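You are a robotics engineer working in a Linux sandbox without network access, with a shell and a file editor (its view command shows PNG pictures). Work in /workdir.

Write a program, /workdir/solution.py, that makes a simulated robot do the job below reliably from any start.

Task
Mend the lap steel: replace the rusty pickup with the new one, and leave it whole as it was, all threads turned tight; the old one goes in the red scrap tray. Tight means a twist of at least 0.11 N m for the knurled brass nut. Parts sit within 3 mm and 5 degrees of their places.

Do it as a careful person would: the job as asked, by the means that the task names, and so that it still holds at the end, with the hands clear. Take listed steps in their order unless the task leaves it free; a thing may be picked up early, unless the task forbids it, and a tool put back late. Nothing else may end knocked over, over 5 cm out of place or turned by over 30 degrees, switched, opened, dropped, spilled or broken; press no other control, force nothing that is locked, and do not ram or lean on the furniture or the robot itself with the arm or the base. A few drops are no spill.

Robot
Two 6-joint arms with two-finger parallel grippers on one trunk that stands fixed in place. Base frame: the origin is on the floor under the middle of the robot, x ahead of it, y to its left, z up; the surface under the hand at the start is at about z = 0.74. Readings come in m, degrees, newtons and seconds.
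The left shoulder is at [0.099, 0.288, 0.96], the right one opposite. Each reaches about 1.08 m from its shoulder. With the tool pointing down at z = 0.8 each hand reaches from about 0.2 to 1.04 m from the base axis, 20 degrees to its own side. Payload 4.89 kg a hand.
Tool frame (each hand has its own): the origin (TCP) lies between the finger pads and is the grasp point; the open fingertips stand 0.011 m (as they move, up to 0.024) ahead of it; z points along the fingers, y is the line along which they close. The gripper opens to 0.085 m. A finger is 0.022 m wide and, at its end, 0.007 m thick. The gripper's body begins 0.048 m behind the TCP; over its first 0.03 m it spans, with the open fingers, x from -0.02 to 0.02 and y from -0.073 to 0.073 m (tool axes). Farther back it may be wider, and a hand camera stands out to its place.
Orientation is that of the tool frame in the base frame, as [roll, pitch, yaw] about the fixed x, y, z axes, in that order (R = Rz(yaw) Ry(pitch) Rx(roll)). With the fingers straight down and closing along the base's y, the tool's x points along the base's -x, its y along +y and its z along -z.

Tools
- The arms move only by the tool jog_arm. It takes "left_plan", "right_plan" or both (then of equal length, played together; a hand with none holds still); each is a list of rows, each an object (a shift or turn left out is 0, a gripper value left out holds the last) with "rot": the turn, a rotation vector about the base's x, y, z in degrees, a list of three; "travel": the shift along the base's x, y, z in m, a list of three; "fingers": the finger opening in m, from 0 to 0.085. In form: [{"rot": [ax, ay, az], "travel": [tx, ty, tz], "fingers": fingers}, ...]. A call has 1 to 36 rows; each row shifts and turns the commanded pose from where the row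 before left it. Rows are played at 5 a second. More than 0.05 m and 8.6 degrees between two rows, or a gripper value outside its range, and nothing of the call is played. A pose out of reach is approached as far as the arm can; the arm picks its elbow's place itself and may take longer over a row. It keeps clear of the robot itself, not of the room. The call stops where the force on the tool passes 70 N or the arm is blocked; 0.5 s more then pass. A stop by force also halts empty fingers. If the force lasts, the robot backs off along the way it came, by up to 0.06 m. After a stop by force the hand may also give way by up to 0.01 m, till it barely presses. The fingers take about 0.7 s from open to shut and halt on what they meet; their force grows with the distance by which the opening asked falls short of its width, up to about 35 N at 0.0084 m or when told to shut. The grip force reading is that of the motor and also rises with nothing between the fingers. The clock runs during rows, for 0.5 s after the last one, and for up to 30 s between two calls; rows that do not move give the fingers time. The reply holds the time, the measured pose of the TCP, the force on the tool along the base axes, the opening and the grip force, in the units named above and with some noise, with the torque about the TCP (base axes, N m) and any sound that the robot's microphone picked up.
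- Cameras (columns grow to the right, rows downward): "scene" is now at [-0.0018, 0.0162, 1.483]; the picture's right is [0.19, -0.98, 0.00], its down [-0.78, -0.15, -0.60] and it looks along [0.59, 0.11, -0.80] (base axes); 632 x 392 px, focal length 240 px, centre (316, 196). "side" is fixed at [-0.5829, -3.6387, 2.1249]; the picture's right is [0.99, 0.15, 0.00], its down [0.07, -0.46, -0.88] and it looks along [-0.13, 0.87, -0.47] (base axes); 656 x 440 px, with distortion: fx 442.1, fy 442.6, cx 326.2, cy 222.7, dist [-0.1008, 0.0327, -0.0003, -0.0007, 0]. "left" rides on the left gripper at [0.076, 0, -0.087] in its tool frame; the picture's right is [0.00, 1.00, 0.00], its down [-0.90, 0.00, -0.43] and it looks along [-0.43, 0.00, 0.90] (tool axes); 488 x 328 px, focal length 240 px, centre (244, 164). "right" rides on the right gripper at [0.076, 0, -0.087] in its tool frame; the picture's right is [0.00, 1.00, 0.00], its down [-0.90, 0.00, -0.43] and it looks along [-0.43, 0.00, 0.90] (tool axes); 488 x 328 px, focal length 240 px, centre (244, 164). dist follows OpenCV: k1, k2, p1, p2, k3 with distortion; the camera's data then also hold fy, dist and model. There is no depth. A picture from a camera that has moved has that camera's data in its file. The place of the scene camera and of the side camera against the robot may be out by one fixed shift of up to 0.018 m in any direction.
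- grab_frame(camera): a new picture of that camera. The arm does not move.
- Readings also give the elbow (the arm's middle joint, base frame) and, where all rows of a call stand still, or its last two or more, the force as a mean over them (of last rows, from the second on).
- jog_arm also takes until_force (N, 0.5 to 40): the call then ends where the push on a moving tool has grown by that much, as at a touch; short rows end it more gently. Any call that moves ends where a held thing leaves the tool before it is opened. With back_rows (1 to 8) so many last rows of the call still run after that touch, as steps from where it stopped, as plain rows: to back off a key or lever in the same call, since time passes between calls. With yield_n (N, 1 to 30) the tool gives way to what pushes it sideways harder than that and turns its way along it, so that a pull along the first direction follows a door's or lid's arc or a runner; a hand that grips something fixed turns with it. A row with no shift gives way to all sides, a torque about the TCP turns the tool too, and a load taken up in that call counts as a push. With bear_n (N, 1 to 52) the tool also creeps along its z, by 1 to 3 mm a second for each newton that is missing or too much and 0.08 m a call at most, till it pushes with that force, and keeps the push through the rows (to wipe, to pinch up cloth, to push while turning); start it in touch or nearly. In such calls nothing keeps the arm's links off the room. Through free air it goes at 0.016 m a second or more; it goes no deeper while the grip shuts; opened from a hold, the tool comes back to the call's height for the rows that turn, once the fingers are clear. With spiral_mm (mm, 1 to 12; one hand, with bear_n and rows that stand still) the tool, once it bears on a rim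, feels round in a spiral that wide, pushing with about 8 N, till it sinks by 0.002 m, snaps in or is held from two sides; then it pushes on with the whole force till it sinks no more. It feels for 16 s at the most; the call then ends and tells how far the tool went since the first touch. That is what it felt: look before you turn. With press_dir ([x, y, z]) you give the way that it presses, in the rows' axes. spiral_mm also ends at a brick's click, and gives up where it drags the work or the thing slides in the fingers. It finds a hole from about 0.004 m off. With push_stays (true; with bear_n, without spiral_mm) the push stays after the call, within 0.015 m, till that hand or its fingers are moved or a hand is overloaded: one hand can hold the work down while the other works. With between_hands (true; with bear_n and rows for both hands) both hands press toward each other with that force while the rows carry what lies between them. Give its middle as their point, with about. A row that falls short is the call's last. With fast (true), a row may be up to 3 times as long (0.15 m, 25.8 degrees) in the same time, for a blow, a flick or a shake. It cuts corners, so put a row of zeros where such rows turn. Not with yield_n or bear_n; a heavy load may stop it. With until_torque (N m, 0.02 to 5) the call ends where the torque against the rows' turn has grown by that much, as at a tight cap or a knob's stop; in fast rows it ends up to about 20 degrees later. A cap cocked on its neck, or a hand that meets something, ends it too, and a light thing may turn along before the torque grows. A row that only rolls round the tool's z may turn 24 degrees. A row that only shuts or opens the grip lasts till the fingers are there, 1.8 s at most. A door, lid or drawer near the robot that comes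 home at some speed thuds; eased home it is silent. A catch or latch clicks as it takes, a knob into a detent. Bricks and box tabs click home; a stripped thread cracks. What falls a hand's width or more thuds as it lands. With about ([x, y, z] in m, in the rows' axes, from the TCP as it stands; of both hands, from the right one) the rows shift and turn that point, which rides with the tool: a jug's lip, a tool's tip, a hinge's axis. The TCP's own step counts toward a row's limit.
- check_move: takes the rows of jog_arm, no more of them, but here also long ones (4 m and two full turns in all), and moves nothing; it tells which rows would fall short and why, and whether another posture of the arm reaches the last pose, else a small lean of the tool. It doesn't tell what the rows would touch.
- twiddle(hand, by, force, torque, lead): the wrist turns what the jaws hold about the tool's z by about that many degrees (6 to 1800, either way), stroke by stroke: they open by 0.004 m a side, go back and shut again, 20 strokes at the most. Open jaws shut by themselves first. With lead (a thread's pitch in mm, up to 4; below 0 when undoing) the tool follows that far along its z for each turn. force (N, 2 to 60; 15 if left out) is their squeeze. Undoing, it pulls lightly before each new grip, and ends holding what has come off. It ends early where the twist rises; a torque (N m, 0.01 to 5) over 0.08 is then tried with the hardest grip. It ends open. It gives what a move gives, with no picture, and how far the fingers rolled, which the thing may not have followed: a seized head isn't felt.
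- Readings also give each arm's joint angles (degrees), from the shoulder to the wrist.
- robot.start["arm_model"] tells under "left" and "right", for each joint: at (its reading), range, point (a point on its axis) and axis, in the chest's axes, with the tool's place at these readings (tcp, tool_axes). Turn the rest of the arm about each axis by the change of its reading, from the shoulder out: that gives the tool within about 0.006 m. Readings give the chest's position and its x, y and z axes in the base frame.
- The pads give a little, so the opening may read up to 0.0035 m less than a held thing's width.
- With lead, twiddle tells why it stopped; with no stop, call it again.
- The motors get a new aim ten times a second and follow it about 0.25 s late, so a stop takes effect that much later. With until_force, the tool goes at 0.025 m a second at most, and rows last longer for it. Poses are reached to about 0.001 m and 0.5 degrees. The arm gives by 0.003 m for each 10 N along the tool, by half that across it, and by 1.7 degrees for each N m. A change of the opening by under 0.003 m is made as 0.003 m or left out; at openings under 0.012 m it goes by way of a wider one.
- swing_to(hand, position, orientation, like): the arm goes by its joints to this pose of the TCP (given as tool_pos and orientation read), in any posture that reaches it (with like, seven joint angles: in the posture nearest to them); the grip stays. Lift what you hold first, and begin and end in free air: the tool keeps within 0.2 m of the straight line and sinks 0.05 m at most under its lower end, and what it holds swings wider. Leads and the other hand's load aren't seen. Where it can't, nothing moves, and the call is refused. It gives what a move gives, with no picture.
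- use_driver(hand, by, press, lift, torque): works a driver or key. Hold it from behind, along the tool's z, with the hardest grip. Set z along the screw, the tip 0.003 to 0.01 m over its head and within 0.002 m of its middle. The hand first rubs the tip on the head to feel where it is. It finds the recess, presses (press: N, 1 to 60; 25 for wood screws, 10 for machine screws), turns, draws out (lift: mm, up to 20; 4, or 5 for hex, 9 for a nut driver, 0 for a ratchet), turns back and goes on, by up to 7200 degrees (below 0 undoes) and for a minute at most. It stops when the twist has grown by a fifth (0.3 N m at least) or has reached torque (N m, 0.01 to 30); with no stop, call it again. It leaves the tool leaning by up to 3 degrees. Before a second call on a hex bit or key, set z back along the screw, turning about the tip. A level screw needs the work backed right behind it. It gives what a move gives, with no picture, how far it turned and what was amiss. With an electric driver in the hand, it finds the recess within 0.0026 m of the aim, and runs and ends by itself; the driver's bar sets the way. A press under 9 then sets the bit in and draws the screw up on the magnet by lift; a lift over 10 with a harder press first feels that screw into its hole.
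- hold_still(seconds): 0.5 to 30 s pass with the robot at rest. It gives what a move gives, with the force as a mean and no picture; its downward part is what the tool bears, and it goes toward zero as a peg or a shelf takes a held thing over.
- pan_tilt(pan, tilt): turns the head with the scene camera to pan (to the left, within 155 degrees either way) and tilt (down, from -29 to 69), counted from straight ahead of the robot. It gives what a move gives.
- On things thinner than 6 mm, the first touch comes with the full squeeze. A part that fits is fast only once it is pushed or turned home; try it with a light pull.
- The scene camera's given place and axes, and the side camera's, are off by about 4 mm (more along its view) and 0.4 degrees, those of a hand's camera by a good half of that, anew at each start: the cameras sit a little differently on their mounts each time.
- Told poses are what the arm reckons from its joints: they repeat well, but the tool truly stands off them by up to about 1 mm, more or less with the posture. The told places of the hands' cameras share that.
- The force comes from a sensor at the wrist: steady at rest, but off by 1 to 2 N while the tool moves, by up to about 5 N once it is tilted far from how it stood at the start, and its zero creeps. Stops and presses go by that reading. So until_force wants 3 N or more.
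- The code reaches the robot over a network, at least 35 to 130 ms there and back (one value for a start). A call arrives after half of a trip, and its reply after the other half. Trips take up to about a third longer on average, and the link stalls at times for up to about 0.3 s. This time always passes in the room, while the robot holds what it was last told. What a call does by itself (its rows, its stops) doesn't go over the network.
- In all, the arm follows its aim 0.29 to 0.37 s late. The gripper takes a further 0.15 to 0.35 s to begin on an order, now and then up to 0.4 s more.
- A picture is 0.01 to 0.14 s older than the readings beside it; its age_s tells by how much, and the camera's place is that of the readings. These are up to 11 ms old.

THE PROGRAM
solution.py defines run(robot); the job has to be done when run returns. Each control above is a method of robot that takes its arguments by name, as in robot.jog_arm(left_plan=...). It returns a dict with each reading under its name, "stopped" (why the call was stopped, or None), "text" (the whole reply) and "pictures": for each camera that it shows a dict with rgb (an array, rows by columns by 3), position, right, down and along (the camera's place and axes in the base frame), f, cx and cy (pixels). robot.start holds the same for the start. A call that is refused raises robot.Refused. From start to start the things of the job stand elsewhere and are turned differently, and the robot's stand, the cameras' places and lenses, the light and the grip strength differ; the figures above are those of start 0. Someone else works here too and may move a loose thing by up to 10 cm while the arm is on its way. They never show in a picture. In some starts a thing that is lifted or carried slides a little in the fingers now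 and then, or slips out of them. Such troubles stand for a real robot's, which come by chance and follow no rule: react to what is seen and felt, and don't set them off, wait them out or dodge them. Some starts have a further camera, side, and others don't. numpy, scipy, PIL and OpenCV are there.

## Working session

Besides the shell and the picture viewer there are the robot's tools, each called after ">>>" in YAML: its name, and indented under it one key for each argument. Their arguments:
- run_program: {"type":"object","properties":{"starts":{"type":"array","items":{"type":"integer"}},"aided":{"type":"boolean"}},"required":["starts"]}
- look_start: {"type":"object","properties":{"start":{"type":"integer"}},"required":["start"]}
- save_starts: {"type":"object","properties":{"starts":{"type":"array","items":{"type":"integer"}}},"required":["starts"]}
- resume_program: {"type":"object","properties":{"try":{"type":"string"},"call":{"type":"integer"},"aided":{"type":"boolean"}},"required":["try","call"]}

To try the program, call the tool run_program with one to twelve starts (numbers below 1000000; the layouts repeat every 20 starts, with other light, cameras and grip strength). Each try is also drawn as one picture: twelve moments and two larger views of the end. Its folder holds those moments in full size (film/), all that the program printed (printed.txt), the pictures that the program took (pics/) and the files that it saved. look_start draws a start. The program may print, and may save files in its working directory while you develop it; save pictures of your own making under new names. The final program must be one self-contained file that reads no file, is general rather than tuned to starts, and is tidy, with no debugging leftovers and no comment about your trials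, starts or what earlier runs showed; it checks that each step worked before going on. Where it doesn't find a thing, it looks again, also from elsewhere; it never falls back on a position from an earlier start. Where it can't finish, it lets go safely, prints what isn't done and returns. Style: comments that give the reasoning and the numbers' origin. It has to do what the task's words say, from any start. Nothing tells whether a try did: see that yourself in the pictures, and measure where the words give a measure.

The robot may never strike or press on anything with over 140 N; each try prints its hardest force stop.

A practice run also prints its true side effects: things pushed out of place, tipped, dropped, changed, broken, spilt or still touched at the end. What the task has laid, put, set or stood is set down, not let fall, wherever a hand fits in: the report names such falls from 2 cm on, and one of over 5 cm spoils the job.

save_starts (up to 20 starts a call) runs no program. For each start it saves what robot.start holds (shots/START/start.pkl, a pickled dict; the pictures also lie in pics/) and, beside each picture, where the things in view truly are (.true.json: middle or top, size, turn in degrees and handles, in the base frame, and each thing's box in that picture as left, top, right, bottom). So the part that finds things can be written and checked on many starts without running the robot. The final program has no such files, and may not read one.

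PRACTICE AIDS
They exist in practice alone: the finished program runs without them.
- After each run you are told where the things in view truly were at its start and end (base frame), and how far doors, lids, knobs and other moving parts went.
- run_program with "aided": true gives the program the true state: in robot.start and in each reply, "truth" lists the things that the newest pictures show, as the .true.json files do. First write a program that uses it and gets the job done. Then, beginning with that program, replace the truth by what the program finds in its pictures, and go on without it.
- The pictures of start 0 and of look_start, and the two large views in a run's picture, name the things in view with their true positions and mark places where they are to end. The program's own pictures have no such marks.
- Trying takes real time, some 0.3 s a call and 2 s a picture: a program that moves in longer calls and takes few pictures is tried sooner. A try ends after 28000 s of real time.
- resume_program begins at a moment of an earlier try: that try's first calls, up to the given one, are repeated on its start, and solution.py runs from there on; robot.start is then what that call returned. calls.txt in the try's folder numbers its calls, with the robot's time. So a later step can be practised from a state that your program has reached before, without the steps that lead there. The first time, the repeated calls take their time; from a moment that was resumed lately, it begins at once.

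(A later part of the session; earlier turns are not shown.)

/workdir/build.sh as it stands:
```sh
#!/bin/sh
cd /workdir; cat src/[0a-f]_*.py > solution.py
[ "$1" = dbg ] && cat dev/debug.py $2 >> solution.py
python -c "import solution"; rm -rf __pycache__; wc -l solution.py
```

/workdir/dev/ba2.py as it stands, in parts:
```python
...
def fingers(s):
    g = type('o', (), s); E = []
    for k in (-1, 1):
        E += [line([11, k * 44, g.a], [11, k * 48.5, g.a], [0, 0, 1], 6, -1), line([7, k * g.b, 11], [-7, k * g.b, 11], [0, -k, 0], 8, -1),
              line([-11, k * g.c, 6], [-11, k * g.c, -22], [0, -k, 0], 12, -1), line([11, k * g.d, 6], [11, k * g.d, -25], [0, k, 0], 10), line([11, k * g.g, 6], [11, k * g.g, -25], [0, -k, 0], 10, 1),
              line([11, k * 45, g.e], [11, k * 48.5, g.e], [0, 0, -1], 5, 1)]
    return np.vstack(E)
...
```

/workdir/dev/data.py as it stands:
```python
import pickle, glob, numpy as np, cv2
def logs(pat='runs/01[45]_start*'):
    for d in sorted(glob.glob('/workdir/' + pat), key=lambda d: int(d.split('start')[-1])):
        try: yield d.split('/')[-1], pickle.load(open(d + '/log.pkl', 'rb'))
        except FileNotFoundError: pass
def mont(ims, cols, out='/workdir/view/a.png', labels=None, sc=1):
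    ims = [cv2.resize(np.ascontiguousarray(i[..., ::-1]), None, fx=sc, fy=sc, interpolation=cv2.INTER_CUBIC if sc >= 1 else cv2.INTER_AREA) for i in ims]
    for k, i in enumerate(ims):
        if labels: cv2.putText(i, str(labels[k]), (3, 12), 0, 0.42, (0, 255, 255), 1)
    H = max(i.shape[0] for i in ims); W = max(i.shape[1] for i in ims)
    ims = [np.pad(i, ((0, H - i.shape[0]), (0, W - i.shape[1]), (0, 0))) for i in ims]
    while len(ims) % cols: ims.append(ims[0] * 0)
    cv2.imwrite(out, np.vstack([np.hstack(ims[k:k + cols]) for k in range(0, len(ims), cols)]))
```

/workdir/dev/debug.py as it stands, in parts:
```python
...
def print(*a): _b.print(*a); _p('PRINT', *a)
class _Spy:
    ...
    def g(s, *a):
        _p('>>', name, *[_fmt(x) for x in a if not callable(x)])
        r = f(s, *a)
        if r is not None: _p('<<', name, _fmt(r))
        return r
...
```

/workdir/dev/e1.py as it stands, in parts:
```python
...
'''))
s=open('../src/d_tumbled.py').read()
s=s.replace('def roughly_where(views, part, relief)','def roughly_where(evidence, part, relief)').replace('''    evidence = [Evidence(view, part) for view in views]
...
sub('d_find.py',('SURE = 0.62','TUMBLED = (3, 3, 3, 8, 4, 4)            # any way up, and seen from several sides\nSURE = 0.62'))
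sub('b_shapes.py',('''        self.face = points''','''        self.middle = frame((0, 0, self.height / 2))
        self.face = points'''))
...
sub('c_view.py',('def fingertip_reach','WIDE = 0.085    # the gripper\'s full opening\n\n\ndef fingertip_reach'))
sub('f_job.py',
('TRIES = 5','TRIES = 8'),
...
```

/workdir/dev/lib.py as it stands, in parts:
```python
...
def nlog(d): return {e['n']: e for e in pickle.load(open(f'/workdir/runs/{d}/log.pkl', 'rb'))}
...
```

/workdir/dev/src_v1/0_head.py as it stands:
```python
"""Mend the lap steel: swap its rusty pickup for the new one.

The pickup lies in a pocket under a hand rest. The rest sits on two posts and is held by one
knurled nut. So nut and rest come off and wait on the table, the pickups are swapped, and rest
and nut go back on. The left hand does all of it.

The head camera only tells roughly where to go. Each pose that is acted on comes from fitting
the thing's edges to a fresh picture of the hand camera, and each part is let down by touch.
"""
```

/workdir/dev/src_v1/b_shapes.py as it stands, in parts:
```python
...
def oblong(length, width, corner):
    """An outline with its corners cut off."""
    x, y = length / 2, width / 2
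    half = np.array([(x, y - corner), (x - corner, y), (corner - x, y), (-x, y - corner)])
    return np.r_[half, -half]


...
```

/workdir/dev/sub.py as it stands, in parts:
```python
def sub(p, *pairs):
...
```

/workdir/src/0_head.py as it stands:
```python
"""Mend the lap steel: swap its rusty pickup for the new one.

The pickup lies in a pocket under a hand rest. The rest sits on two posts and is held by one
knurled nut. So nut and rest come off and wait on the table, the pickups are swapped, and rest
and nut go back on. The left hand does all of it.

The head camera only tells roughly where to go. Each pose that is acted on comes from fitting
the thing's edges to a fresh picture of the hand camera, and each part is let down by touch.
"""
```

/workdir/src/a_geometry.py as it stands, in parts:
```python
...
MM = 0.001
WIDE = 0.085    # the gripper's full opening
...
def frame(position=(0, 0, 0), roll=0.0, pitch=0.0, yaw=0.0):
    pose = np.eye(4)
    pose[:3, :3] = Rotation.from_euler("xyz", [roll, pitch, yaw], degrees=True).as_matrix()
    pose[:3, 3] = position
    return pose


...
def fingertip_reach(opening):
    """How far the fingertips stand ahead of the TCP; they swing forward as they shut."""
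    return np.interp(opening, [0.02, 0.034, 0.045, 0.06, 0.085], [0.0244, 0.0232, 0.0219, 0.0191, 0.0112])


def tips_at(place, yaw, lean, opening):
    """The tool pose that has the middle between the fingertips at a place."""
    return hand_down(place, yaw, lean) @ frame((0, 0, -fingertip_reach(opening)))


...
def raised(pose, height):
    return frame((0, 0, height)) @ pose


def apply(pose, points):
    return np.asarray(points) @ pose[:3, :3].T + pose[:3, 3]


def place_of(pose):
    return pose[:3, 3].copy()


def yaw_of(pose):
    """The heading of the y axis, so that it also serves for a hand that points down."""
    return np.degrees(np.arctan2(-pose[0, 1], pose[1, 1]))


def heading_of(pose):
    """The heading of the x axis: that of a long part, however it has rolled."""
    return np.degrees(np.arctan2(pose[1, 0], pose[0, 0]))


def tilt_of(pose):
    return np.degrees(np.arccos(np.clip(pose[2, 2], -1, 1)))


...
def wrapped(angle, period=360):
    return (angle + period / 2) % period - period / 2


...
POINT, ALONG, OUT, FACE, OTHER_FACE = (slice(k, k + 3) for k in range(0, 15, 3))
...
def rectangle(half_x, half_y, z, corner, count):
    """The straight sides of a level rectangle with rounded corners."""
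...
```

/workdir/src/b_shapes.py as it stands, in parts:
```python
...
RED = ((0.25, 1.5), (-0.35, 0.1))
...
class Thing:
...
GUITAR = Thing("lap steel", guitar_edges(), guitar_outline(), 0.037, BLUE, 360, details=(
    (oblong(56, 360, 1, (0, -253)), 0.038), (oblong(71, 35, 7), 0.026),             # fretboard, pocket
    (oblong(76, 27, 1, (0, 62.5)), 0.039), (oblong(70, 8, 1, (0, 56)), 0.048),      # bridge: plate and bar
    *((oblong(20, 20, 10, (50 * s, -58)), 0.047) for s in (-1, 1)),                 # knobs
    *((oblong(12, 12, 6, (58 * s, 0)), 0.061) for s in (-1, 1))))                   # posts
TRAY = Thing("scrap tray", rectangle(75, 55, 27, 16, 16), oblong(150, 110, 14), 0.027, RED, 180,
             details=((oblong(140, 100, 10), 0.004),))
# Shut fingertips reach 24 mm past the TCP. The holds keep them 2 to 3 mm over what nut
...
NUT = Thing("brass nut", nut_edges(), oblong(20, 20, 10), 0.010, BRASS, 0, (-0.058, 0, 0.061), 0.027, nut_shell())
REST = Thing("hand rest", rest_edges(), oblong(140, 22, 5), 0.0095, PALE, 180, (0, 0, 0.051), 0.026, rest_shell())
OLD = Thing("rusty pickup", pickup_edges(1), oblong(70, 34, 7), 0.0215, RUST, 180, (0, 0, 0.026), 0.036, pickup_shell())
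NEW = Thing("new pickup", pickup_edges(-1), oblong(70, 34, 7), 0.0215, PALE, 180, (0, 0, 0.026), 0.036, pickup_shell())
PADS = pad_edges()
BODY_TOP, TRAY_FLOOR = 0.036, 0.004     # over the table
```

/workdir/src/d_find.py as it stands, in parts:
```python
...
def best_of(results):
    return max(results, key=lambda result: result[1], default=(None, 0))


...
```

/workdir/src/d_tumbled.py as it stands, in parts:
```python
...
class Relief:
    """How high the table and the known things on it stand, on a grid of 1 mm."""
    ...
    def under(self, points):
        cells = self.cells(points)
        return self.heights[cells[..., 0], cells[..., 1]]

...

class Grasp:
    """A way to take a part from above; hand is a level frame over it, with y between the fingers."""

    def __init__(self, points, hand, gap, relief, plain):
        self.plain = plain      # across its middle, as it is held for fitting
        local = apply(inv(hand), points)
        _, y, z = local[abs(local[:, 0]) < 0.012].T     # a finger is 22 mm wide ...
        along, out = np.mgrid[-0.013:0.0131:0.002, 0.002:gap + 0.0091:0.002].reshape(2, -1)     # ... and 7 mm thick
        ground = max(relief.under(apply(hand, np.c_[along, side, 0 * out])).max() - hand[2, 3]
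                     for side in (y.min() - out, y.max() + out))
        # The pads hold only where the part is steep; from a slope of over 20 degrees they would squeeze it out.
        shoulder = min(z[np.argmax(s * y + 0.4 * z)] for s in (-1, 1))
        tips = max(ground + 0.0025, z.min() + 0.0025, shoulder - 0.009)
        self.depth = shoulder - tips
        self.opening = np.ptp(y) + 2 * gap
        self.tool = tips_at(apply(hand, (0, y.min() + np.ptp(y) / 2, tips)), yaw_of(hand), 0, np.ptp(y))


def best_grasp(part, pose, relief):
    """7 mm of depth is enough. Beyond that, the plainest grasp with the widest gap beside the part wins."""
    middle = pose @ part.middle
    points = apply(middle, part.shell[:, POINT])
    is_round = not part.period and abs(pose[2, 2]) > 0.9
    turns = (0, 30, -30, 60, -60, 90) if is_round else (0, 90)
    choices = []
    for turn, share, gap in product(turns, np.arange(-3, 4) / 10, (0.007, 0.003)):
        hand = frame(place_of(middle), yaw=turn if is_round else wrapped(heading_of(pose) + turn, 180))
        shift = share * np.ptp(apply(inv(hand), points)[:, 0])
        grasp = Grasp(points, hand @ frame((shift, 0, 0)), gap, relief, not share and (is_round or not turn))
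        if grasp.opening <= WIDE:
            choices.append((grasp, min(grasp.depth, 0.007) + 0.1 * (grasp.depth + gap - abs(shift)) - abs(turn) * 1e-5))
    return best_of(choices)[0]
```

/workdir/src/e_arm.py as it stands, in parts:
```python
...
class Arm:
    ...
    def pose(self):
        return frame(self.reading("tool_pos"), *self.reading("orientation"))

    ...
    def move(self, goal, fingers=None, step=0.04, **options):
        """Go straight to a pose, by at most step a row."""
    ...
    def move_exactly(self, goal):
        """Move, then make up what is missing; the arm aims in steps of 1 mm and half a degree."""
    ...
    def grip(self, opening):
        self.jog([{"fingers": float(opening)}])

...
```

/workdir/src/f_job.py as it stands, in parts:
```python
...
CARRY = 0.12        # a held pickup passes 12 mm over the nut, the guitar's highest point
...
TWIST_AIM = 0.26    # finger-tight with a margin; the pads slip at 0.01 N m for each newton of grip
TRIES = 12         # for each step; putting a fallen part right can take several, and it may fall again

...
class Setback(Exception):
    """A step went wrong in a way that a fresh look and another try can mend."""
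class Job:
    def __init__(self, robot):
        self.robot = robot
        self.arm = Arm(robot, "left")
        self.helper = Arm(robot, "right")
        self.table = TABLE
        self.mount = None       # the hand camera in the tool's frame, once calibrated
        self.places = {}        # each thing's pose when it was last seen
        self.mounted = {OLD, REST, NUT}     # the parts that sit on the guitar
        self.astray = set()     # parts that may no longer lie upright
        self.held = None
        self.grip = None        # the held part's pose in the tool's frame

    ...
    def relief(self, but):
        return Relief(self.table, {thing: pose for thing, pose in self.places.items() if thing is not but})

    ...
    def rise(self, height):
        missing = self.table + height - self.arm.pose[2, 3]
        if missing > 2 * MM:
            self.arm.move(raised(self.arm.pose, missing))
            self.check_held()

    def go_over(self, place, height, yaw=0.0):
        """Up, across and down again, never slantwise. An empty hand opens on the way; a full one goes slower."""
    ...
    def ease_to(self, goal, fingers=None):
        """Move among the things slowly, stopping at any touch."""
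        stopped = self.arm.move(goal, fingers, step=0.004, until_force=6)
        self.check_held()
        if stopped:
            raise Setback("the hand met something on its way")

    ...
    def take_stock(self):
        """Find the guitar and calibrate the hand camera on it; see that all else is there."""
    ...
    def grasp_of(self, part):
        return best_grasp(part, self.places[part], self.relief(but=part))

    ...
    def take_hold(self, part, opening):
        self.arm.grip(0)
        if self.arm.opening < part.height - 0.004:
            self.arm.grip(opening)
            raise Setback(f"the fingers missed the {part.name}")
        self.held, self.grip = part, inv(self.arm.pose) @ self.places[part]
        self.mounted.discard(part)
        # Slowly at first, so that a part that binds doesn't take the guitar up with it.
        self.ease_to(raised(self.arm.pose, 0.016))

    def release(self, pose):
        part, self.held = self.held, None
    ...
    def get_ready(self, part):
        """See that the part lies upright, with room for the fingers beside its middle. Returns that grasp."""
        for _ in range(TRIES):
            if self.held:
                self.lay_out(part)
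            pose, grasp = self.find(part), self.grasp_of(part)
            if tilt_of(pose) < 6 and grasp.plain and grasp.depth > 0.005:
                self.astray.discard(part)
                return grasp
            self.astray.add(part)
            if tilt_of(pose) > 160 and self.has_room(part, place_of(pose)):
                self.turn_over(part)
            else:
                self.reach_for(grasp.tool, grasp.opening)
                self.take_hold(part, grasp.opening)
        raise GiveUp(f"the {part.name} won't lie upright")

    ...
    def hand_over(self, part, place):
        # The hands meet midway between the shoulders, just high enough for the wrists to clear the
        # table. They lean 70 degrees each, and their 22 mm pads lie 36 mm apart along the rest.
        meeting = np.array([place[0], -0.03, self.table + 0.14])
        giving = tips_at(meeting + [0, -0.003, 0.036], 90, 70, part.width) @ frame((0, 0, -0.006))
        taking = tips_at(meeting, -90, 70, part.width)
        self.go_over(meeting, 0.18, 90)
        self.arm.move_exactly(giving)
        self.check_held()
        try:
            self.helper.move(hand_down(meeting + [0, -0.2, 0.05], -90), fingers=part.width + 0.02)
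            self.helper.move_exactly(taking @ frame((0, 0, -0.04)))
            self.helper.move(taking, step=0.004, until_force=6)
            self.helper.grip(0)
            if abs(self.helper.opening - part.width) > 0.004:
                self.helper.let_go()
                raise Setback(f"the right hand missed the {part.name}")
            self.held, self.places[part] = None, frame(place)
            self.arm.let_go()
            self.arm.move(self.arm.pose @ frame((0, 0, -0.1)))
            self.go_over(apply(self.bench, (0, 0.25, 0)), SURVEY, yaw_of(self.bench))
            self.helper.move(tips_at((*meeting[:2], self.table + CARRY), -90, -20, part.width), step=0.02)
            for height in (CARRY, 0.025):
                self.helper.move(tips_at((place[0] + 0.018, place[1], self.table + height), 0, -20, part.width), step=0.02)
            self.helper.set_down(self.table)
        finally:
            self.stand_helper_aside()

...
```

```bash
cd /workdir/dev && cat > t_fing.py <<'E'
from lib import *
for run,n,p,yaw,w in (('030_start18',268,[0.483,-0.0124,0.7675],3.6,.0363),('030_start16',225,[0.5077,0.1877,0.788],58.8,.048),('030_start13',82,[0.5136,0.1815,0.8155],0.8,.0288)):
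    e=nlog(run)[n]; T=frame(p,yaw=yaw)
    print(run,'tip z',(p[2]-fingertip_reach(w)-.74)*1000)
    for t in e['truth']: print('  ',t['name'],apply(inv(T),t['centre'])*1000 if 'centre' in t else t)
    th={t.name:t for t in (GUITAR,TRAY,NUT,REST,OLD,NEW)}
    for k,P in e['places'].items(): print('  model',k,apply(inv(T),place_of(P))*1000, yaw_of(P))
    part={'030_start16':'new pickup'}.get(run,'hand rest')
    R=Relief(.74,{th[k]:P for k,P in e['places'].items() if k!=part})
    for s in (-1,1):
        print(s,[int(round((R.under(apply(T,[(x,s*(w/2+o*MM),0) for x in np.linspace(-.011,.011,12)])).max()-.74)*1000)) for o in range(0,30)])
E
python t_fing.py
```

```text
030_start18 tip z 4.571818181818177
   new pickup [194.54  50.28   9.5 ]
   hand rest [  0.03   0.4  -22.5 ]
   knurled brass nut [  9.62 -38.28 -22.5 ]
   rusty pickup [289.63 271.75 -12.5 ]
   scrap {'name': 'scrap', 'top': [0.755, 0.275, 0.744], 'size': [0.144, 0.104], 'yaw': -90.0}
   lap steel guitar [ 182.29 -160.36    6.5 ]
   red scrap tray [289.51 269.75 -13.5 ]
   yellow lead [ -97.83 -710.86  -24.5 ]
   yellow plug [  34.61 -692.14  -21.5 ]
  model lap steel [194.86  50.04 -27.51] 0.06830122053751651
  model brass nut [  9.41 -38.25 -27.55] 0.041781091304088136
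  model hand rest [  0.02  -0.03 -27.58] 3.63436483416184
  model rusty pickup [289.56 271.55 -23.6 ] -3.138652456986372
  model scrap tray [287.94 272.77 -27.7 ] 90.25743560679388
  model new pickup [194.53  49.93  -1.66] -0.019640443761783977
-1 [0, 0, 0, 0, 0, 0, 0, 0, 0, 0, 10, 10, 10, 10, 10, 10, 10, 10, 10, 10, 10, 10, 10, 10, 10, 10, 10, 10, 10, 10]
1 [0, 0, 0, 0, 0, 0, 0, 0, 0, 0, 0, 0, 0, 0, 0, 0, 0, 0, 0, 0, 0, 0, 0, 0, 0, 0, 0, 0, 0, 0]
030_start16 tip z 26.660000000000018
   new pickup [ -0.96   0.24 -37.  ]
   hand rest [-177.02   24.55  -43.  ]
   knurled brass nut [-263.08  -26.4   -43.  ]
   rusty pickup [150.98 -80.77 -33.  ]
   scrap {'name': 'scrap', 'top': [0.655, 0.275, 0.744], 'size': [0.144, 0.104], 'yaw': -90.0}
   red scrap tray [150.98 -80.77 -34.  ]
   lap steel guitar [-263.4 -238.2  -14. ]
   leaflet [ -33.5  -384.23   85.  ]
   yellow plug [-784.35 -420.43  -42.  ]
   yellow lead [-875.31 -322.36  -45.  ]
  model lap steel [ -83.39 -128.32  -48.49] 0.18568156359430155
  model brass nut [-262.16  -26.52  -48.45] 0.047452366958594894
  model hand rest [-177.03   25.57  -48.26] 0.14530968821040346
  model rusty pickup [150.51 -80.09 -44.36] -3.237621241875565
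  model scrap tray [149.78 -79.54 -48.87] 89.74761408467302
  model new pickup [ -0.92  -0.68 -48.4 ] 58.51011997973182
-1 [0, 0, 0, 0, 0, 0, 0, 0, 0, 0, 0, 0, 0, 0, 0, 37, 37, 37, 37, 37, 37, 37, 37, 37, 37, 37, 37, 37, 37, 37]
1 [0, 0, 0, 0, 0, 0, 0, 0, 0, 0, 0, 0, 0, 0, 0, 0, 0, 0, 0, 0, 0, 0, 0, 0, 0, 0, 0, 0, 0, 0]Traceback (most recent call last):
  File "/workdir/dev/t_fing.py", line 3, in <module>
    e=nlog(run)[n]; T=frame(p,yaw=yaw)
      ~~~~~~~~~^^^
KeyError: 82
```

```bash
cd /workdir && cat > dev/exp_finger.py <<'E'

def _run(robot):
    job = Job(robot); job.take_stock(); a = job.arm; G = job.places[GUITAR]
    def probe(tag, xy, yaw, w, floor, ref):
        p = apply(G, (xy[0] * MM, xy[1] * MM, 0.076)); T = tips_at(p, yaw_of(job.bench) + yaw, 0, w * MM)
        a.move(raised(a.pose, T[2, 3] - a.pose[2, 3])); a.move(T, fingers=w * MM); a.move_exactly(T)
        st = a.move(raised(a.pose, -(76 - floor) * MM), step=MM, until_force=3)
        tip = (a.pose[2, 3] - fingertip_reach(a.opening) - job.table) * 1000
        _b.print(tag, 'w', round(a.opening * 1000, 1), 'stopped' if st else 'free', 'below', round(ref - tip, 1))
    job.go_over(place_of(job.bench), CARRY, yaw_of(job.bench))
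    for w in (30, 50):
        for d in (8, 10, 12, 15, 18, 22, 26): probe(f'out {d}', (-58, 10 + d + w / 2), 0, w, 40, 71)
    for d in (10, 14, 18, 22, 26, 30, 35): probe(f'side {d}', (-(77 + d + 20), 20), 90, 40, 3, 37)
    for d in (12, 13, 15, 17, 20): probe(f'along {d}', (-(77 + d), 20), 0, 30, 3, 37)
    job.rise(CARRY)
E
./build.sh dbg dev/exp_finger.py
```

```text
1483 solution.py
```

>>> run_program:
  starts: [0]
  aided: true

```text
start 0: the program ran to its end; ended at 413 s after 188 calls; force stops 0; side effects: none; picture: runs/031_start0/film.png
truly, at the start (base frame, m): new pickup middle [0.399, 0.273, 0.751], turned 42.0 degrees; hand rest middle [0.575, 0.05, 0.796], turned -90.0 degrees; knurled brass nut middle [0.517, 0.05, 0.806], turned -90.0 degrees; rusty pickup middle [0.575, 0.05, 0.777], turned -90.0 degrees; scrap top [0.655, 0.275, 0.744], turned -90.0 degrees; red scrap tray middle [0.655, 0.275, 0.754], turned -90.0 degrees; lap steel guitar middle [0.575, -0.161, 0.774], turned -90.0 degrees; leaflet middle [0.805, -0.073, 0.873], turned -82.0 degrees
truly, at the end (base frame, m): new pickup middle [0.399, 0.273, 0.751], turned 42.0 degrees; hand rest middle [0.575, 0.05, 0.796], turned -90.0 degrees; scrap top [0.655, 0.275, 0.744], turned -90.0 degrees; lap steel guitar middle [0.575, -0.161, 0.774], turned -90.0 degrees; red scrap tray middle [0.655, 0.275, 0.754], turned -90.0 degrees; leaflet middle [0.805, -0.073, 0.873], turned -82.0 degrees; yellow plug middle [0.461, -0.701, 0.746], turned -90.0 degrees; yellow lead middle [0.33, -0.728, 0.743]; yellow plug middle [0.461, -0.755, 0.746], turned -90.0 degrees
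out 8 w 30.4 stopped below 5.7
out 10 w 30.4 stopped below 5.8
out 12 w 30.4 stopped below 5.9
out 15 w 30.4 free below 30.9
out 18 w 30.4 free below 30.3
out 22 w 30.4 free below 30.8
out 26 w 30.4 free below 31.0
out 8 w 50.4 stopped below 5.5
out 10 w 50.4 stopped below 5.8
out 12 w 50.4 stopped below 6.9
out 15 w 50.4 stopped below 23.7
out 18 w 50.4 free below 31.0
out 22 w 50.4 free below 31.2
out 26 w 50.4 free below 31.0
side 10 w 40.3 stopped below 7.0
side 14 w 40.3 stopped below 9.3
side 18 w 40.3 stopped below 16.1
side 22 w 40.3 stopped below 22.6
side 26 w 40.3 free below 34.0
side 30 w 40.3 free below 33.6
side 35 w 40.3 free below 34.1
along 12 w 30.4 stopped below 1.2
along 13 w 30.4 free below 34.5
along 15 w 30.4 free below 34.0
along 17 w 30.4 free below 34.2
along 20 w 30.4 free below 33.6
```

```bash
cd /workdir/dev && cat > p.py <<'E'
from sub import sub
sub('d_tumbled.py',
(('class Grasp:', '        # The pads hold only'), '''def finger_back(out):
    """How far over its tip a finger reaches this far out from its pad, with 2 mm to spare.

    It is 7 mm thick at the tip and 13 mm from 5 mm up; from 20 mm up its link slants outward.
    """
    return np.interp(out, [0.009, 0.010, 0.015, 0.016, 0.035], [0, 0.005, 0.005, 0.02, 0.05])


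class Grasp:
    """A way to take a part from above; hand is a level frame over it, with y between the fingers."""

    def __init__(self, points, hand, gap, relief, plain):
        self.plain = plain      # across its middle, as it is held for fitting
        local = apply(inv(hand), points)
        _, y, z = local[abs(local[:, 0]) < 0.012].T     # a finger is 22 mm wide
        along, out = np.mgrid[-0.013:0.0131:0.002, 0.002:0.042:0.002].reshape(2, -1)
        ground = max(np.max(relief.under(apply(hand, np.c_[along, side, 0 * out])) - finger_back(out - gap))
                     for side in (y.min() - out, y.max() + out)) - hand[2, 3]
'''),
(('\n\ndef best_grasp', '    return best_of(choices)'), '''
    def likeness(self, other):
        """1 for the same grasp, down to 0 where the fingers come down a good finger's width away."""
        turn = wrapped(yaw_of(self.tool) - yaw_of(other.tool), 180)
        return max(1 - norm(place_of(self.tool) - place_of(other.tool)) / 0.025 - abs(turn) / 60, 0)


def best_grasp(part, pose, relief, failed):
    """7 mm of depth is enough. Beyond that, the plainest grasp with the widest gap wins, unless its like has failed."""
    middle = pose @ part.middle
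    points = apply(middle, part.shell[:, POINT])
    is_round = not part.period and abs(pose[2, 2]) > 0.9
    turns = (0, 30, -30, 60, -60, 90) if is_round else (0, 90)
    choices = []
    for turn, share, gap in product(turns, np.arange(-9, 10) / 20, (0.007, 0.003)):
        hand = frame(place_of(middle), yaw=turn if is_round else wrapped(heading_of(pose) + turn, 180))
        shift = share * np.ptp(apply(inv(hand), points)[:, 0])
        grasp = Grasp(points, hand @ frame((shift, 0, 0)), gap, relief, not share and (is_round or not turn))
        merit = min(grasp.depth, 0.007) + 0.1 * (grasp.depth + gap - abs(shift)) - abs(turn) * 1e-5
        if grasp.opening <= WIDE:
            choices.append((grasp, merit - 0.004 * sum(map(grasp.likeness, failed))))
'''))
sub('b_shapes.py', ('BODY_TOP, TRAY_FLOOR = 0.036, 0.004     # over the table\n', ''),
 ('''TRAY = Thing("scrap tray", rectangle(75, 55, 27, 16, 16), oblong(150, 110, 14), 0.027, RED, 180,
             details=((oblong(140, 100, 10), 0.004),))''','''TRAY_FLOOR = 0.004
TRAY = Thing("scrap tray", rectangle(75, 55, 27, 16, 16), oblong(150, 110, 14), 0.027, RED, 180,
             details=((oblong(140, 100, 10), TRAY_FLOOR),))'''))
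sub('0_head.py', ('The left hand does all of it.', 'The left hand does the work; the right only helps to turn a fallen rest over.'))
sub('f_job.py',
('TRIES = 12         #', 'TRIES = 12          #'),
('''        self.held = None
        self.grip''', '''        self.tried = []         # the grasps since the last one that held
        self.held = None
        self.grip'''),
('''        return best_grasp(part, self.places[part], self.relief(but=part))''',
 '''        failed = [] if part in self.mounted else self.tried     # a mounted part only comes off straight
        return best_grasp(part, self.places[part], self.relief(but=part), failed)'''),
('''        self.arm.grip(0)
        if self.arm.opening < part.height - 0.004:
            self.arm.grip(opening)
            raise Setback(f"the fingers missed the {part.name}")
''', '''        # Shutting on nothing from wide open would swing the fingertips into the table, so feel for the part first.
        halfway = max(opening - 0.026, 0)
        self.arm.grip(halfway)
        if self.arm.opening < max(halfway + 0.002, part.height - 0.004):
            self.arm.grip(opening)
            raise Setback(f"the fingers missed the {part.name}")
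        self.arm.grip(0)
'''),
('''        self.ease_to(raised(self.arm.pose, 0.016))
''', '''        self.ease_to(raised(self.arm.pose, 0.016))
        self.tried = []
'''),
('''            if tilt_of(pose) < 6 and grasp.plain and grasp.depth > 0.005:''', '''            self.tried.append(grasp)
            if tilt_of(pose) < 6 and grasp.plain and grasp.depth > 0.006:'''),
('''            for height in (CARRY, 0.025):
                self.helper.move(tips_at((place[0] + 0.018, place[1], self.table + height), 0, -20, part.width), step=0.02)
''', '''            for height in (CARRY, 0.025):
                over_place = (place[0] + 0.018, place[1], self.table + height)
                self.helper.move(tips_at(over_place, 0, -20, part.width), step=0.02)
'''))
E
python p.py && cat > t_grasp.py <<'E'
from lib import *
import time
th={t.name:t for t in (GUITAR,TRAY,NUT,REST,OLD,NEW)}
for run,n,part in (('030_start18',275,REST),('030_start16',232,NEW),('030_start13',91,REST),('030_start12',150,REST)):
    L=nlog(run); e=L[min((k for k in L if 'places' in L[k]),key=lambda k:abs(k-n))]
    R=Relief(.74,{th[k]:P for k,P in e['places'].items() if k!=part.name}); P=e['places'][part.name]; F=[]
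    print(run, apply(inv(e['places'][GUITAR.name]),place_of(P))*1000, heading_of(P), tilt_of(P))
    for k in range(4):
        t=time.time(); g=best_grasp(part,P,R,F); F.append(g)
        print('  ',(place_of(g.tool)-place_of(P))*1000, round(yaw_of(g.tool)), round(g.opening*1000), round(g.depth*1000,1), g.plain, round(time.time()-t,2))
L=nlog('023_start23')
for k in (30,):
    e=L[min((j for j in L if 'places' in L[j]),key=lambda j:abs(j-k))]; pl={th[k]:P for k,P in e['places'].items()}
    for part in (NUT,REST,OLD,NEW):
        P=pl.pop(part); g=best_grasp(part,P,Relief(pl[GUITAR][2,3],pl),[]); print(part.name,(place_of(g.tool)-place_of(P))*1000, round(yaw_of(g.tool)), round(g.opening*1000), round(g.depth*1000,1), g.plain)
E
python t_grasp.py
```

```text
030_start18 [-191.39  -61.75   -0.06] 3.533937051855248 0.00012017906600161218
   [-13.97  -0.86  26.81] 4 36 6.9 False 0.02
   [27.95  1.73 26.81] 4 28 6.9 False 0.02
   [-34.93  -2.16  26.81] 4 36 6.9 False 0.02
   [48.91  3.02 26.81] 4 36 6.9 False 0.02
030_start16 [-66.89 137.81   0.18] 58.79108094391076 0.000441400149412542
   [ 1.81  2.99 35.7 ] 59 40 9.0 False 0.02
   [ 0.    0.   28.44] -31 84 9.0 False 0.02
   [14.51 23.95 35.7 ] 59 48 9.0 False 0.02
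   [-13.09   7.93  28.44] -31 84 9.0 False 0.02
030_start13 [-46.45  31.68  45.34] 0.8293745471977884 178.81835936963196
   [-48.99  -0.61  16.87] 1 36 7.0 False 0.02
   [-34.99  -0.41  18.37] 1 36 5.6 False 0.02
   [-62.98  -0.81  16.87] 1 36 7.0 False 0.02
   [-34.99  -0.41  18.37] 1 36 5.6 False 0.02
030_start12 [-40.92 -30.78  36.36] -16.642843335782388 2.095686225300419
   [-46.99  13.87  27.33] -17 36 6.0 False 0.02
   [-60.41  17.88  26.35] -17 36 7.0 False 0.02
   [-46.99  13.87  27.33] -17 36 6.0 False 0.02
   [ 46.9  -14.2   32.83] -17 28 0.4 False 0.02
brass nut [ 0.   0.  26.9] 0 34 7.5 True
hand rest [ 0.    0.   26.73] 0 36 7.0 True
rusty pickup [ 0.   0.  36.7] 0 48 8.0 True
new pickup [ 0.   0.  35.7] -65 48 9.0 True
```

```bash
cd /workdir && ./build.sh dbg dev/exp_torture.py
```

```text
1522 solution.py
```

>>> run_program:
  starts: [12,13,14,16,18,20,21,24]
  aided: true

```text
start 12: the program ran to its end; ended at 959 s after 411 calls; force stops 0; side effects: none; picture: runs/032_start12/film.png
truly, at the start (base frame, m): new pickup middle [0.43, 0.158, 0.751], turned -63.0 degrees; hand rest middle [0.575, 0.05, 0.796], turned -90.0 degrees; knurled brass nut middle [0.517, 0.05, 0.806], turned -90.0 degrees; rusty pickup middle [0.575, 0.05, 0.777], turned -90.0 degrees; scrap top [0.655, 0.275, 0.744], turned -90.0 degrees; lap steel guitar middle [0.575, -0.161, 0.774], turned -90.0 degrees; red scrap tray middle [0.655, 0.275, 0.754], turned -90.0 degrees; leaflet middle [0.858, -0.121, 0.873], turned -89.0 degrees
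truly, at the end (base frame, m): new pickup middle [0.574, 0.05, 0.777], turned -90.0 degrees; hand rest middle [0.574, 0.05, 0.796], turned -90.0 degrees; knurled brass nut middle [0.516, 0.05, 0.806], turned -94.0 degrees; rusty pickup middle [0.654, 0.277, 0.755], turned -93.0 degrees; scrap top [0.655, 0.275, 0.744], turned -90.0 degrees; lap steel guitar middle [0.574, -0.161, 0.774], turned -90.0 degrees; red scrap tray middle [0.655, 0.275, 0.754], turned -90.0 degrees; leaflet middle [0.858, -0.121, 0.873], turned -89.0 degrees; yellow plug middle [0.461, -0.701, 0.746], turned -90.0 degrees; yellow lead middle [0.33, -0.728, 0.743]; yellow plug middle [0.461, -0.755, 0.746], turned -90.0 degrees
The lap steel is mended, and the rusty pickup lies in the scrap tray.

start 13: the program ran to its end; ended at 1030 s after 458 calls; force stops 0; side effects: none; picture: runs/032_start13/film.png
truly, at the start (base frame, m): new pickup middle [0.376, 0.308, 0.751], turned 139.0 degrees; hand rest middle [0.575, 0.15, 0.796], turned -90.0 degrees; knurled brass nut middle [0.517, 0.15, 0.806], turned -90.0 degrees; rusty pickup middle [0.575, 0.15, 0.777], turned -90.0 degrees; scrap top [0.655, 0.375, 0.744], turned -90.0 degrees; lap steel guitar middle [0.575, -0.061, 0.774], turned -90.0 degrees; red scrap tray middle [0.655, 0.375, 0.754], turned -90.0 degrees; leaflet middle [0.848, 0.152, 0.873], turned -91.0 degrees
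truly, at the end (base frame, m): new pickup middle [0.57, 0.151, 0.777], turned 91.0 degrees; hand rest middle [0.569, 0.152, 0.796], turned -90.0 degrees; knurled brass nut middle [0.511, 0.151, 0.806], turned -57.0 degrees; rusty pickup middle [0.655, 0.375, 0.755], turned -93.0 degrees; scrap top [0.655, 0.375, 0.744], turned -90.0 degrees; lap steel guitar middle [0.572, -0.059, 0.774], turned -89.0 degrees; red scrap tray middle [0.655, 0.375, 0.754], turned -90.0 degrees; leaflet middle [0.848, 0.152, 0.873], turned -91.0 degrees; yellow plug middle [0.461, -0.601, 0.746], turned -90.0 degrees; yellow plug middle [0.461, -0.655, 0.746], turned -90.0 degrees; yellow lead middle [0.33, -0.628, 0.743]; red plug middle [0.461, -0.717, 0.746], turned -90.0 degrees
the hand met something on its way.
The lap steel is mended, and the rusty pickup lies in the scrap tray.

start 14: the program ran to its end; ended at 1142 s after 487 calls; force stops 0; side effects: none; picture: runs/032_start14/film.png
truly, at the start (base frame, m): new pickup middle [0.503, 0.232, 0.751], turned -166.0 degrees; hand rest middle [0.575, 0.05, 0.796], turned -90.0 degrees; knurled brass nut middle [0.517, 0.05, 0.806], turned -90.0 degrees; rusty pickup middle [0.575, 0.05, 0.777], turned -90.0 degrees; scrap top [0.655, 0.275, 0.744], turned -90.0 degrees; lap steel guitar middle [0.575, -0.161, 0.774], turned -90.0 degrees; red scrap tray middle [0.655, 0.275, 0.754], turned -90.0 degrees; leaflet middle [0.867, 0.081, 0.873], turned -92.0 degrees
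truly, at the end (base frame, m): new pickup middle [0.573, 0.05, 0.777], turned 90.0 degrees; hand rest middle [0.573, 0.049, 0.796], turned 90.0 degrees; knurled brass nut middle [0.515, 0.05, 0.806], turned -129.0 degrees; rusty pickup middle [0.654, 0.276, 0.755], turned -93.0 degrees; scrap top [0.655, 0.275, 0.744], turned -90.0 degrees; lap steel guitar middle [0.574, -0.161, 0.774], turned -90.0 degrees; red scrap tray middle [0.655, 0.275, 0.754], turned -90.0 degrees; leaflet middle [0.867, 0.081, 0.873], turned -92.0 degrees; yellow plug middle [0.461, -0.701, 0.746], turned -90.0 degrees; yellow lead middle [0.33, -0.728, 0.743]; yellow plug middle [0.461, -0.755, 0.746], turned -90.0 degrees
the hand met something on its way.
the nut didn't take the thread.
The lap steel is mended, and the rusty pickup lies in the scrap tray.

start 16: the program ran to its end; ended at 992 s after 424 calls; force stops 0; side effects: none; picture: runs/032_start16/film.png
truly, at the start (base frame, m): new pickup middle [0.444, 0.244, 0.751], turned 144.0 degrees; hand rest middle [0.575, 0.05, 0.796], turned -90.0 degrees; knurled brass nut middle [0.517, 0.05, 0.806], turned -90.0 degrees; rusty pickup middle [0.575, 0.05, 0.777], turned -90.0 degrees; scrap top [0.655, 0.275, 0.744], turned -90.0 degrees; lap steel guitar middle [0.575, -0.161, 0.774], turned -90.0 degrees; red scrap tray middle [0.655, 0.275, 0.754], turned -90.0 degrees; leaflet middle [0.819, -0.04, 0.873], turned -93.0 degrees
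truly, at the end (base frame, m): new pickup middle [0.574, 0.05, 0.777], turned 90.0 degrees; hand rest middle [0.574, 0.05, 0.796], turned -90.0 degrees; knurled brass nut middle [0.516, 0.05, 0.806], turned 161.0 degrees; rusty pickup middle [0.653, 0.274, 0.755], turned -93.0 degrees; scrap top [0.655, 0.275, 0.744], turned -90.0 degrees; lap steel guitar middle [0.574, -0.161, 0.774], turned -90.0 degrees; leaflet middle [0.819, -0.04, 0.873], turned -93.0 degrees; red scrap tray middle [0.655, 0.275, 0.754], turned -90.0 degrees; yellow plug middle [0.461, -0.701, 0.746], turned -90.0 degrees; yellow lead middle [0.33, -0.728, 0.743]; yellow plug middle [0.461, -0.755, 0.746], turned -90.0 degrees
the nut slides down over the stud, so it is upside down.
The lap steel is mended, and the rusty pickup lies in the scrap tray.

start 18: the program ran to its end; ended at 844 s after 347 calls; force stops 0; side effects: none; picture: runs/032_start18/film.png
truly, at the start (base frame, m): new pickup middle [0.547, 0.256, 0.751], turned -62.0 degrees; hand rest middle [0.675, 0.05, 0.796], turned -90.0 degrees; knurled brass nut middle [0.617, 0.05, 0.806], turned -90.0 degrees; rusty pickup middle [0.675, 0.05, 0.777], turned -90.0 degrees; scrap top [0.755, 0.275, 0.744], turned -90.0 degrees; lap steel guitar middle [0.675, -0.161, 0.774], turned -90.0 degrees; leaflet middle [0.973, -0.125, 0.873], turned -90.0 degrees; red scrap tray middle [0.755, 0.275, 0.754], turned -90.0 degrees
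truly, at the end (base frame, m): new pickup middle [0.674, 0.05, 0.777], turned -90.0 degrees; hand rest middle [0.674, 0.05, 0.796], turned -90.0 degrees; knurled brass nut middle [0.616, 0.05, 0.806], turned -26.0 degrees; rusty pickup middle [0.754, 0.275, 0.755], turned -93.0 degrees; scrap top [0.755, 0.275, 0.744], turned -90.0 degrees; lap steel guitar middle [0.675, -0.161, 0.774], turned -90.0 degrees; red scrap tray middle [0.755, 0.275, 0.754], turned -90.0 degrees; leaflet middle [0.973, -0.125, 0.873], turned -90.0 degrees; yellow lead middle [0.43, -0.728, 0.743]; yellow plug middle [0.561, -0.701, 0.746], turned -90.0 degrees
The lap steel is mended, and the rusty pickup lies in the scrap tray.

start 20: the program ran to its end; ended at 1061 s after 455 calls; force stops 0; side effects: none; picture: runs/032_start20/film.png
truly, at the start (base frame, m): new pickup middle [0.399, 0.273, 0.751], turned 42.0 degrees; hand rest middle [0.575, 0.05, 0.796], turned -90.0 degrees; knurled brass nut middle [0.517, 0.05, 0.806], turned -90.0 degrees; rusty pickup middle [0.575, 0.05, 0.777], turned -90.0 degrees; scrap top [0.655, 0.275, 0.744], turned -90.0 degrees; lap steel guitar middle [0.575, -0.161, 0.774], turned -90.0 degrees; leaflet middle [0.805, -0.073, 0.873], turned -82.0 degrees; red scrap tray middle [0.655, 0.275, 0.754], turned -90.0 degrees
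truly, at the end (base frame, m): new pickup middle [0.574, 0.05, 0.777], turned 90.0 degrees; hand rest middle [0.574, 0.05, 0.796], turned -91.0 degrees; knurled brass nut middle [0.516, 0.05, 0.806], turned -54.0 degrees; rusty pickup middle [0.654, 0.277, 0.755], turned -93.0 degrees; scrap top [0.655, 0.275, 0.744], turned -90.0 degrees; lap steel guitar middle [0.574, -0.161, 0.774], turned -90.0 degrees; leaflet middle [0.805, -0.073, 0.873], turned -82.0 degrees; red scrap tray middle [0.655, 0.275, 0.754], turned -90.0 degrees; yellow plug middle [0.461, -0.701, 0.746], turned -90.0 degrees; yellow lead middle [0.33, -0.728, 0.743]; yellow plug middle [0.461, -0.755, 0.746], turned -90.0 degrees
The lap steel is mended, and the rusty pickup lies in the scrap tray.

start 21: the program ran to its end; ended at 1017 s after 438 calls; force stops 0; side effects: none; picture: runs/032_start21/film.png
truly, at the start (base frame, m): new pickup middle [0.359, -0.031, 0.751], turned 55.0 degrees; hand rest middle [0.575, 0.05, 0.796], turned -90.0 degrees; knurled brass nut middle [0.517, 0.05, 0.806], turned -90.0 degrees; rusty pickup middle [0.575, 0.05, 0.777], turned -90.0 degrees; scrap top [0.655, 0.275, 0.744], turned -90.0 degrees; lap steel guitar middle [0.575, -0.161, 0.774], turned -90.0 degrees; red scrap tray middle [0.655, 0.275, 0.754], turned -90.0 degrees; leaflet middle [0.819, -0.086, 0.873], turned -105.0 degrees
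truly, at the end (base frame, m): new pickup middle [0.574, 0.05, 0.777], turned 90.0 degrees; hand rest middle [0.574, 0.05, 0.796], turned -90.0 degrees; knurled brass nut middle [0.516, 0.05, 0.806], turned -107.0 degrees; rusty pickup middle [0.654, 0.275, 0.755], turned -90.0 degrees; scrap top [0.655, 0.275, 0.744], turned -90.0 degrees; lap steel guitar middle [0.574, -0.161, 0.774], turned -90.0 degrees; red scrap tray middle [0.655, 0.275, 0.754], turned -90.0 degrees; leaflet middle [0.819, -0.086, 0.873], turned -105.0 degrees; yellow plug middle [0.461, -0.701, 0.746], turned -90.0 degrees; yellow lead middle [0.33, -0.728, 0.743]
the hand met something on its way.
The lap steel is mended, and the rusty pickup lies in the scrap tray.

start 24: the program ran to its end; ended at 1131 s after 526 calls; force stops 0; side effects: none; picture: runs/032_start24/film.png
truly, at the start (base frame, m): new pickup middle [0.511, 0.177, 0.751], turned -16.0 degrees; hand rest middle [0.675, 0.1, 0.796], turned -90.0 degrees; knurled brass nut middle [0.617, 0.1, 0.806], turned -90.0 degrees; rusty pickup middle [0.675, 0.1, 0.777], turned -90.0 degrees; scrap top [0.755, 0.325, 0.744], turned -90.0 degrees; lap steel guitar middle [0.675, -0.111, 0.774], turned -90.0 degrees; red scrap tray middle [0.755, 0.325, 0.754], turned -90.0 degrees
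truly, at the end (base frame, m): new pickup middle [0.674, 0.1, 0.777], turned -90.0 degrees; hand rest middle [0.674, 0.1, 0.796], turned -90.0 degrees; knurled brass nut middle [0.616, 0.1, 0.806], turned -54.0 degrees; rusty pickup middle [0.755, 0.325, 0.755], turned 87.0 degrees; scrap top [0.755, 0.325, 0.744], turned -90.0 degrees; lap steel guitar middle [0.674, -0.111, 0.774], turned -90.0 degrees; red scrap tray middle [0.755, 0.325, 0.754], turned -90.0 degrees; leaflet middle [0.963, -0.072, 0.873], turned -93.0 degrees; yellow lead middle [0.43, -0.678, 0.743]; yellow plug middle [0.561, -0.651, 0.746], turned -90.0 degrees; yellow plug middle [0.561, -0.705, 0.746], turned -90.0 degrees
The lap steel is mended, and the rusty pickup lies in the scrap tray.
```

```bash
cd /workdir; python dev/tort.py 032
```

```text
== 032_start12 (1° q0.89 @-145,108,11) 
  #47 DROP brass (1° q0.99 @-153,-80,5) 
  #69 DROP brass (1° q1.00 @-152,-82,5) 
  #145 DROP rusty (3° q0.92 @0,0,37) 
  #165 DROP rusty (4° q0.92 @0,0,37) 
  #216 DROP new (1° q0.91 @-13,11,47) 
  #264 DROP hand (3° q0.96 @-27,-28,41) lay_out 
  #282 DROP hand (2° q0.91 @-30,-28,41) lay_out (0° q0.93 @-179,-1,5) [#396  0.22 N m.] [#409 OK]
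== 032_start13 (1° q0.90 @-199,158,11) 
  #74 DROP hand (52° q0.93 @-46,-12,58) [#94 the hand met something on its way.] lay_out (178° q0.77 @-150,-21,5) (179° q0.85 @-150,-21,5) turn_over hand_over 
  #119 DROP hand (178° q0.84 @-144,-10,5) turn_over hand_over (17° q0.96 @-144,-10,23) lay_out (17° q0.96 @-138,-8,23) lay_out (18° q0.96 @-135,-8,24) lay_out (0° q0.93 @-179,1,5) 
  #360 DROP brass (3° q0.93 @-74,-39,41) lay_out 
  #380 DROP brass (2° q0.94 @-74,-40,41) [#443  0.23 N m.] [#456 OK]
== 032_start14 (3° q0.86 @-72,182,11) 
  #73 DROP hand (83° q0.84 @-105,28,36) (82° q0.92 @-105,28,36) [#100 the hand met something on its way.] lay_out (176° q0.79 @-174,14,5) turn_over hand_over 
  #127 DROP hand (175° q0.76 @-176,-148,12) (174° q0.81 @-176,-148,12) lay_out (180° q0.79 @-180,0,5) turn_over hand_over (1° q0.93 @-183,0,5) 
  #277 DROP new (23° q0.96 @0,-3,42) lay_out 
  #304 DROP new (1° q0.88 @-180,100,11) 
  #377 DROP brass (3° q0.99 @-180,-98,5) 
  #400 DROP brass (4° q0.92 @-17,-1,66) [#432 the nut didn't take the thread.] [#472  0.28 N m.] [#485 OK]
== 032_start16 (2° q0.86 @-130,194,11) 
  #44 DROP brass (5° q0.81 @-186,-139,5 !!#55 true 180° err [-0.4, 0.2, -0.8]) 
  #67 DROP brass (3° q0.86 @-181,-111,5 !!#78 true 180° err [-0.6, -0.1, -1.6]) 
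  #145 DROP rusty (1° q1.00 @76,212,15) 
  #196 DROP new (1° q0.97 @-90,136,11) 
  #215 DROP new (7° q0.78 @-90,139,11) [#300 the nut slides down over the stud, so it is upsi] lay_out (175° q0.87) turn_over (89° q0.81 @-179,-99,10) lay_out (2° q1.00 @-179,-90,5) [#409  0.26 N m.] [#422 OK]
== 032_start18 (1° q0.86 @-128,206,11) 
  #45 DROP brass (1° q1.00 @-101,-25,5) 
  #66 DROP brass (4° q1.00 @-130,-54,5) (28° q1.00 @21,75,53) lay_out 
  #165 DROP rusty (7° q1.00 @2,85,49) lay_out 
  #185 DROP rusty (0° q1.00 @-145,-200,11) [#332  0.26 N m.] [#345 OK]
== 032_start20 (1° q0.84 @-176,222,11) 
  #44 DROP brass (87° q0.69 @-97,-8,10 !!#55 true 90° err [0.3, 1.9, -2.5]) (92° q0.84 @-97,-8,10) lay_out (89° q0.89 @-181,-96,10) lay_out 
  #95 DROP brass (90° q0.77 @-181,-96,10) lay_out (4° q1.00 @-181,-104,5) 
  #166 DROP hand (2° q0.83 @1,0,56) 
  #273 DROP hand (122° q0.62 @-132,39,24 !!#283 true 162° err [251.5, -41.4, -19.1]) (103° q0.57 @-132,39,24 !!#289 true 162° err [250.4, -40.0, -10.3]) (164° q0.86 @-132,39,24) lay_out (180° q0.81 @-180,0,5) turn_over hand_over (2° q0.91 @-182,0,5) [#440  0.20 N m.] [#453 OK]
== 032_start21 (1° q0.90 @-216,-81,11) 
  #74 DROP hand (177° q0.88 @-48,-33,41) lay_out (180° q0.81 @-179,-200,5) turn_over [#118 the hand met something on its way.] (178° q0.83 @-257,-232,5) (180° q0.84 @-257,-232,5) turn_over hand_over (3° q0.97 @-260,-231,5) (1° q0.92 @-261,-233,5) 
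  #260 DROP new (0° q0.92 @-215,-85,11) 
  #338 DROP brass (5° q0.93 @-12,0,66) 
  #360 DROP brass (3° q0.96 @-46,-1,66) [#423  0.25 N m.] [#436 OK]
== 032_start24 (1° q0.90 @-163,77,12) 
  #47 DROP brass (2° q1.00 @-133,-61,6) 
  #99 DROP hand (179° q0.88 @-8,-58,42) lay_out 
  #119 DROP hand (179° q0.88 @-8,-56,42) lay_out (180° q0.81 @-179,-200,5) turn_over hand_over (3° q0.97 @-181,-199,5) (2° q0.98 @-179,-301,5) 
  #259 DROP rusty (1° q1.00 @40,103,47) 
  #279 DROP rusty (0° q0.99 @78,202,15) (1° q0.98 @78,203,15) lay_out (0° q1.00 @-179,-301,11) (1° q1.00 @-189,-261,11) (0° q1.00 @-184,-265,11) [#511  0.20 N m.] [#524 OK]
```

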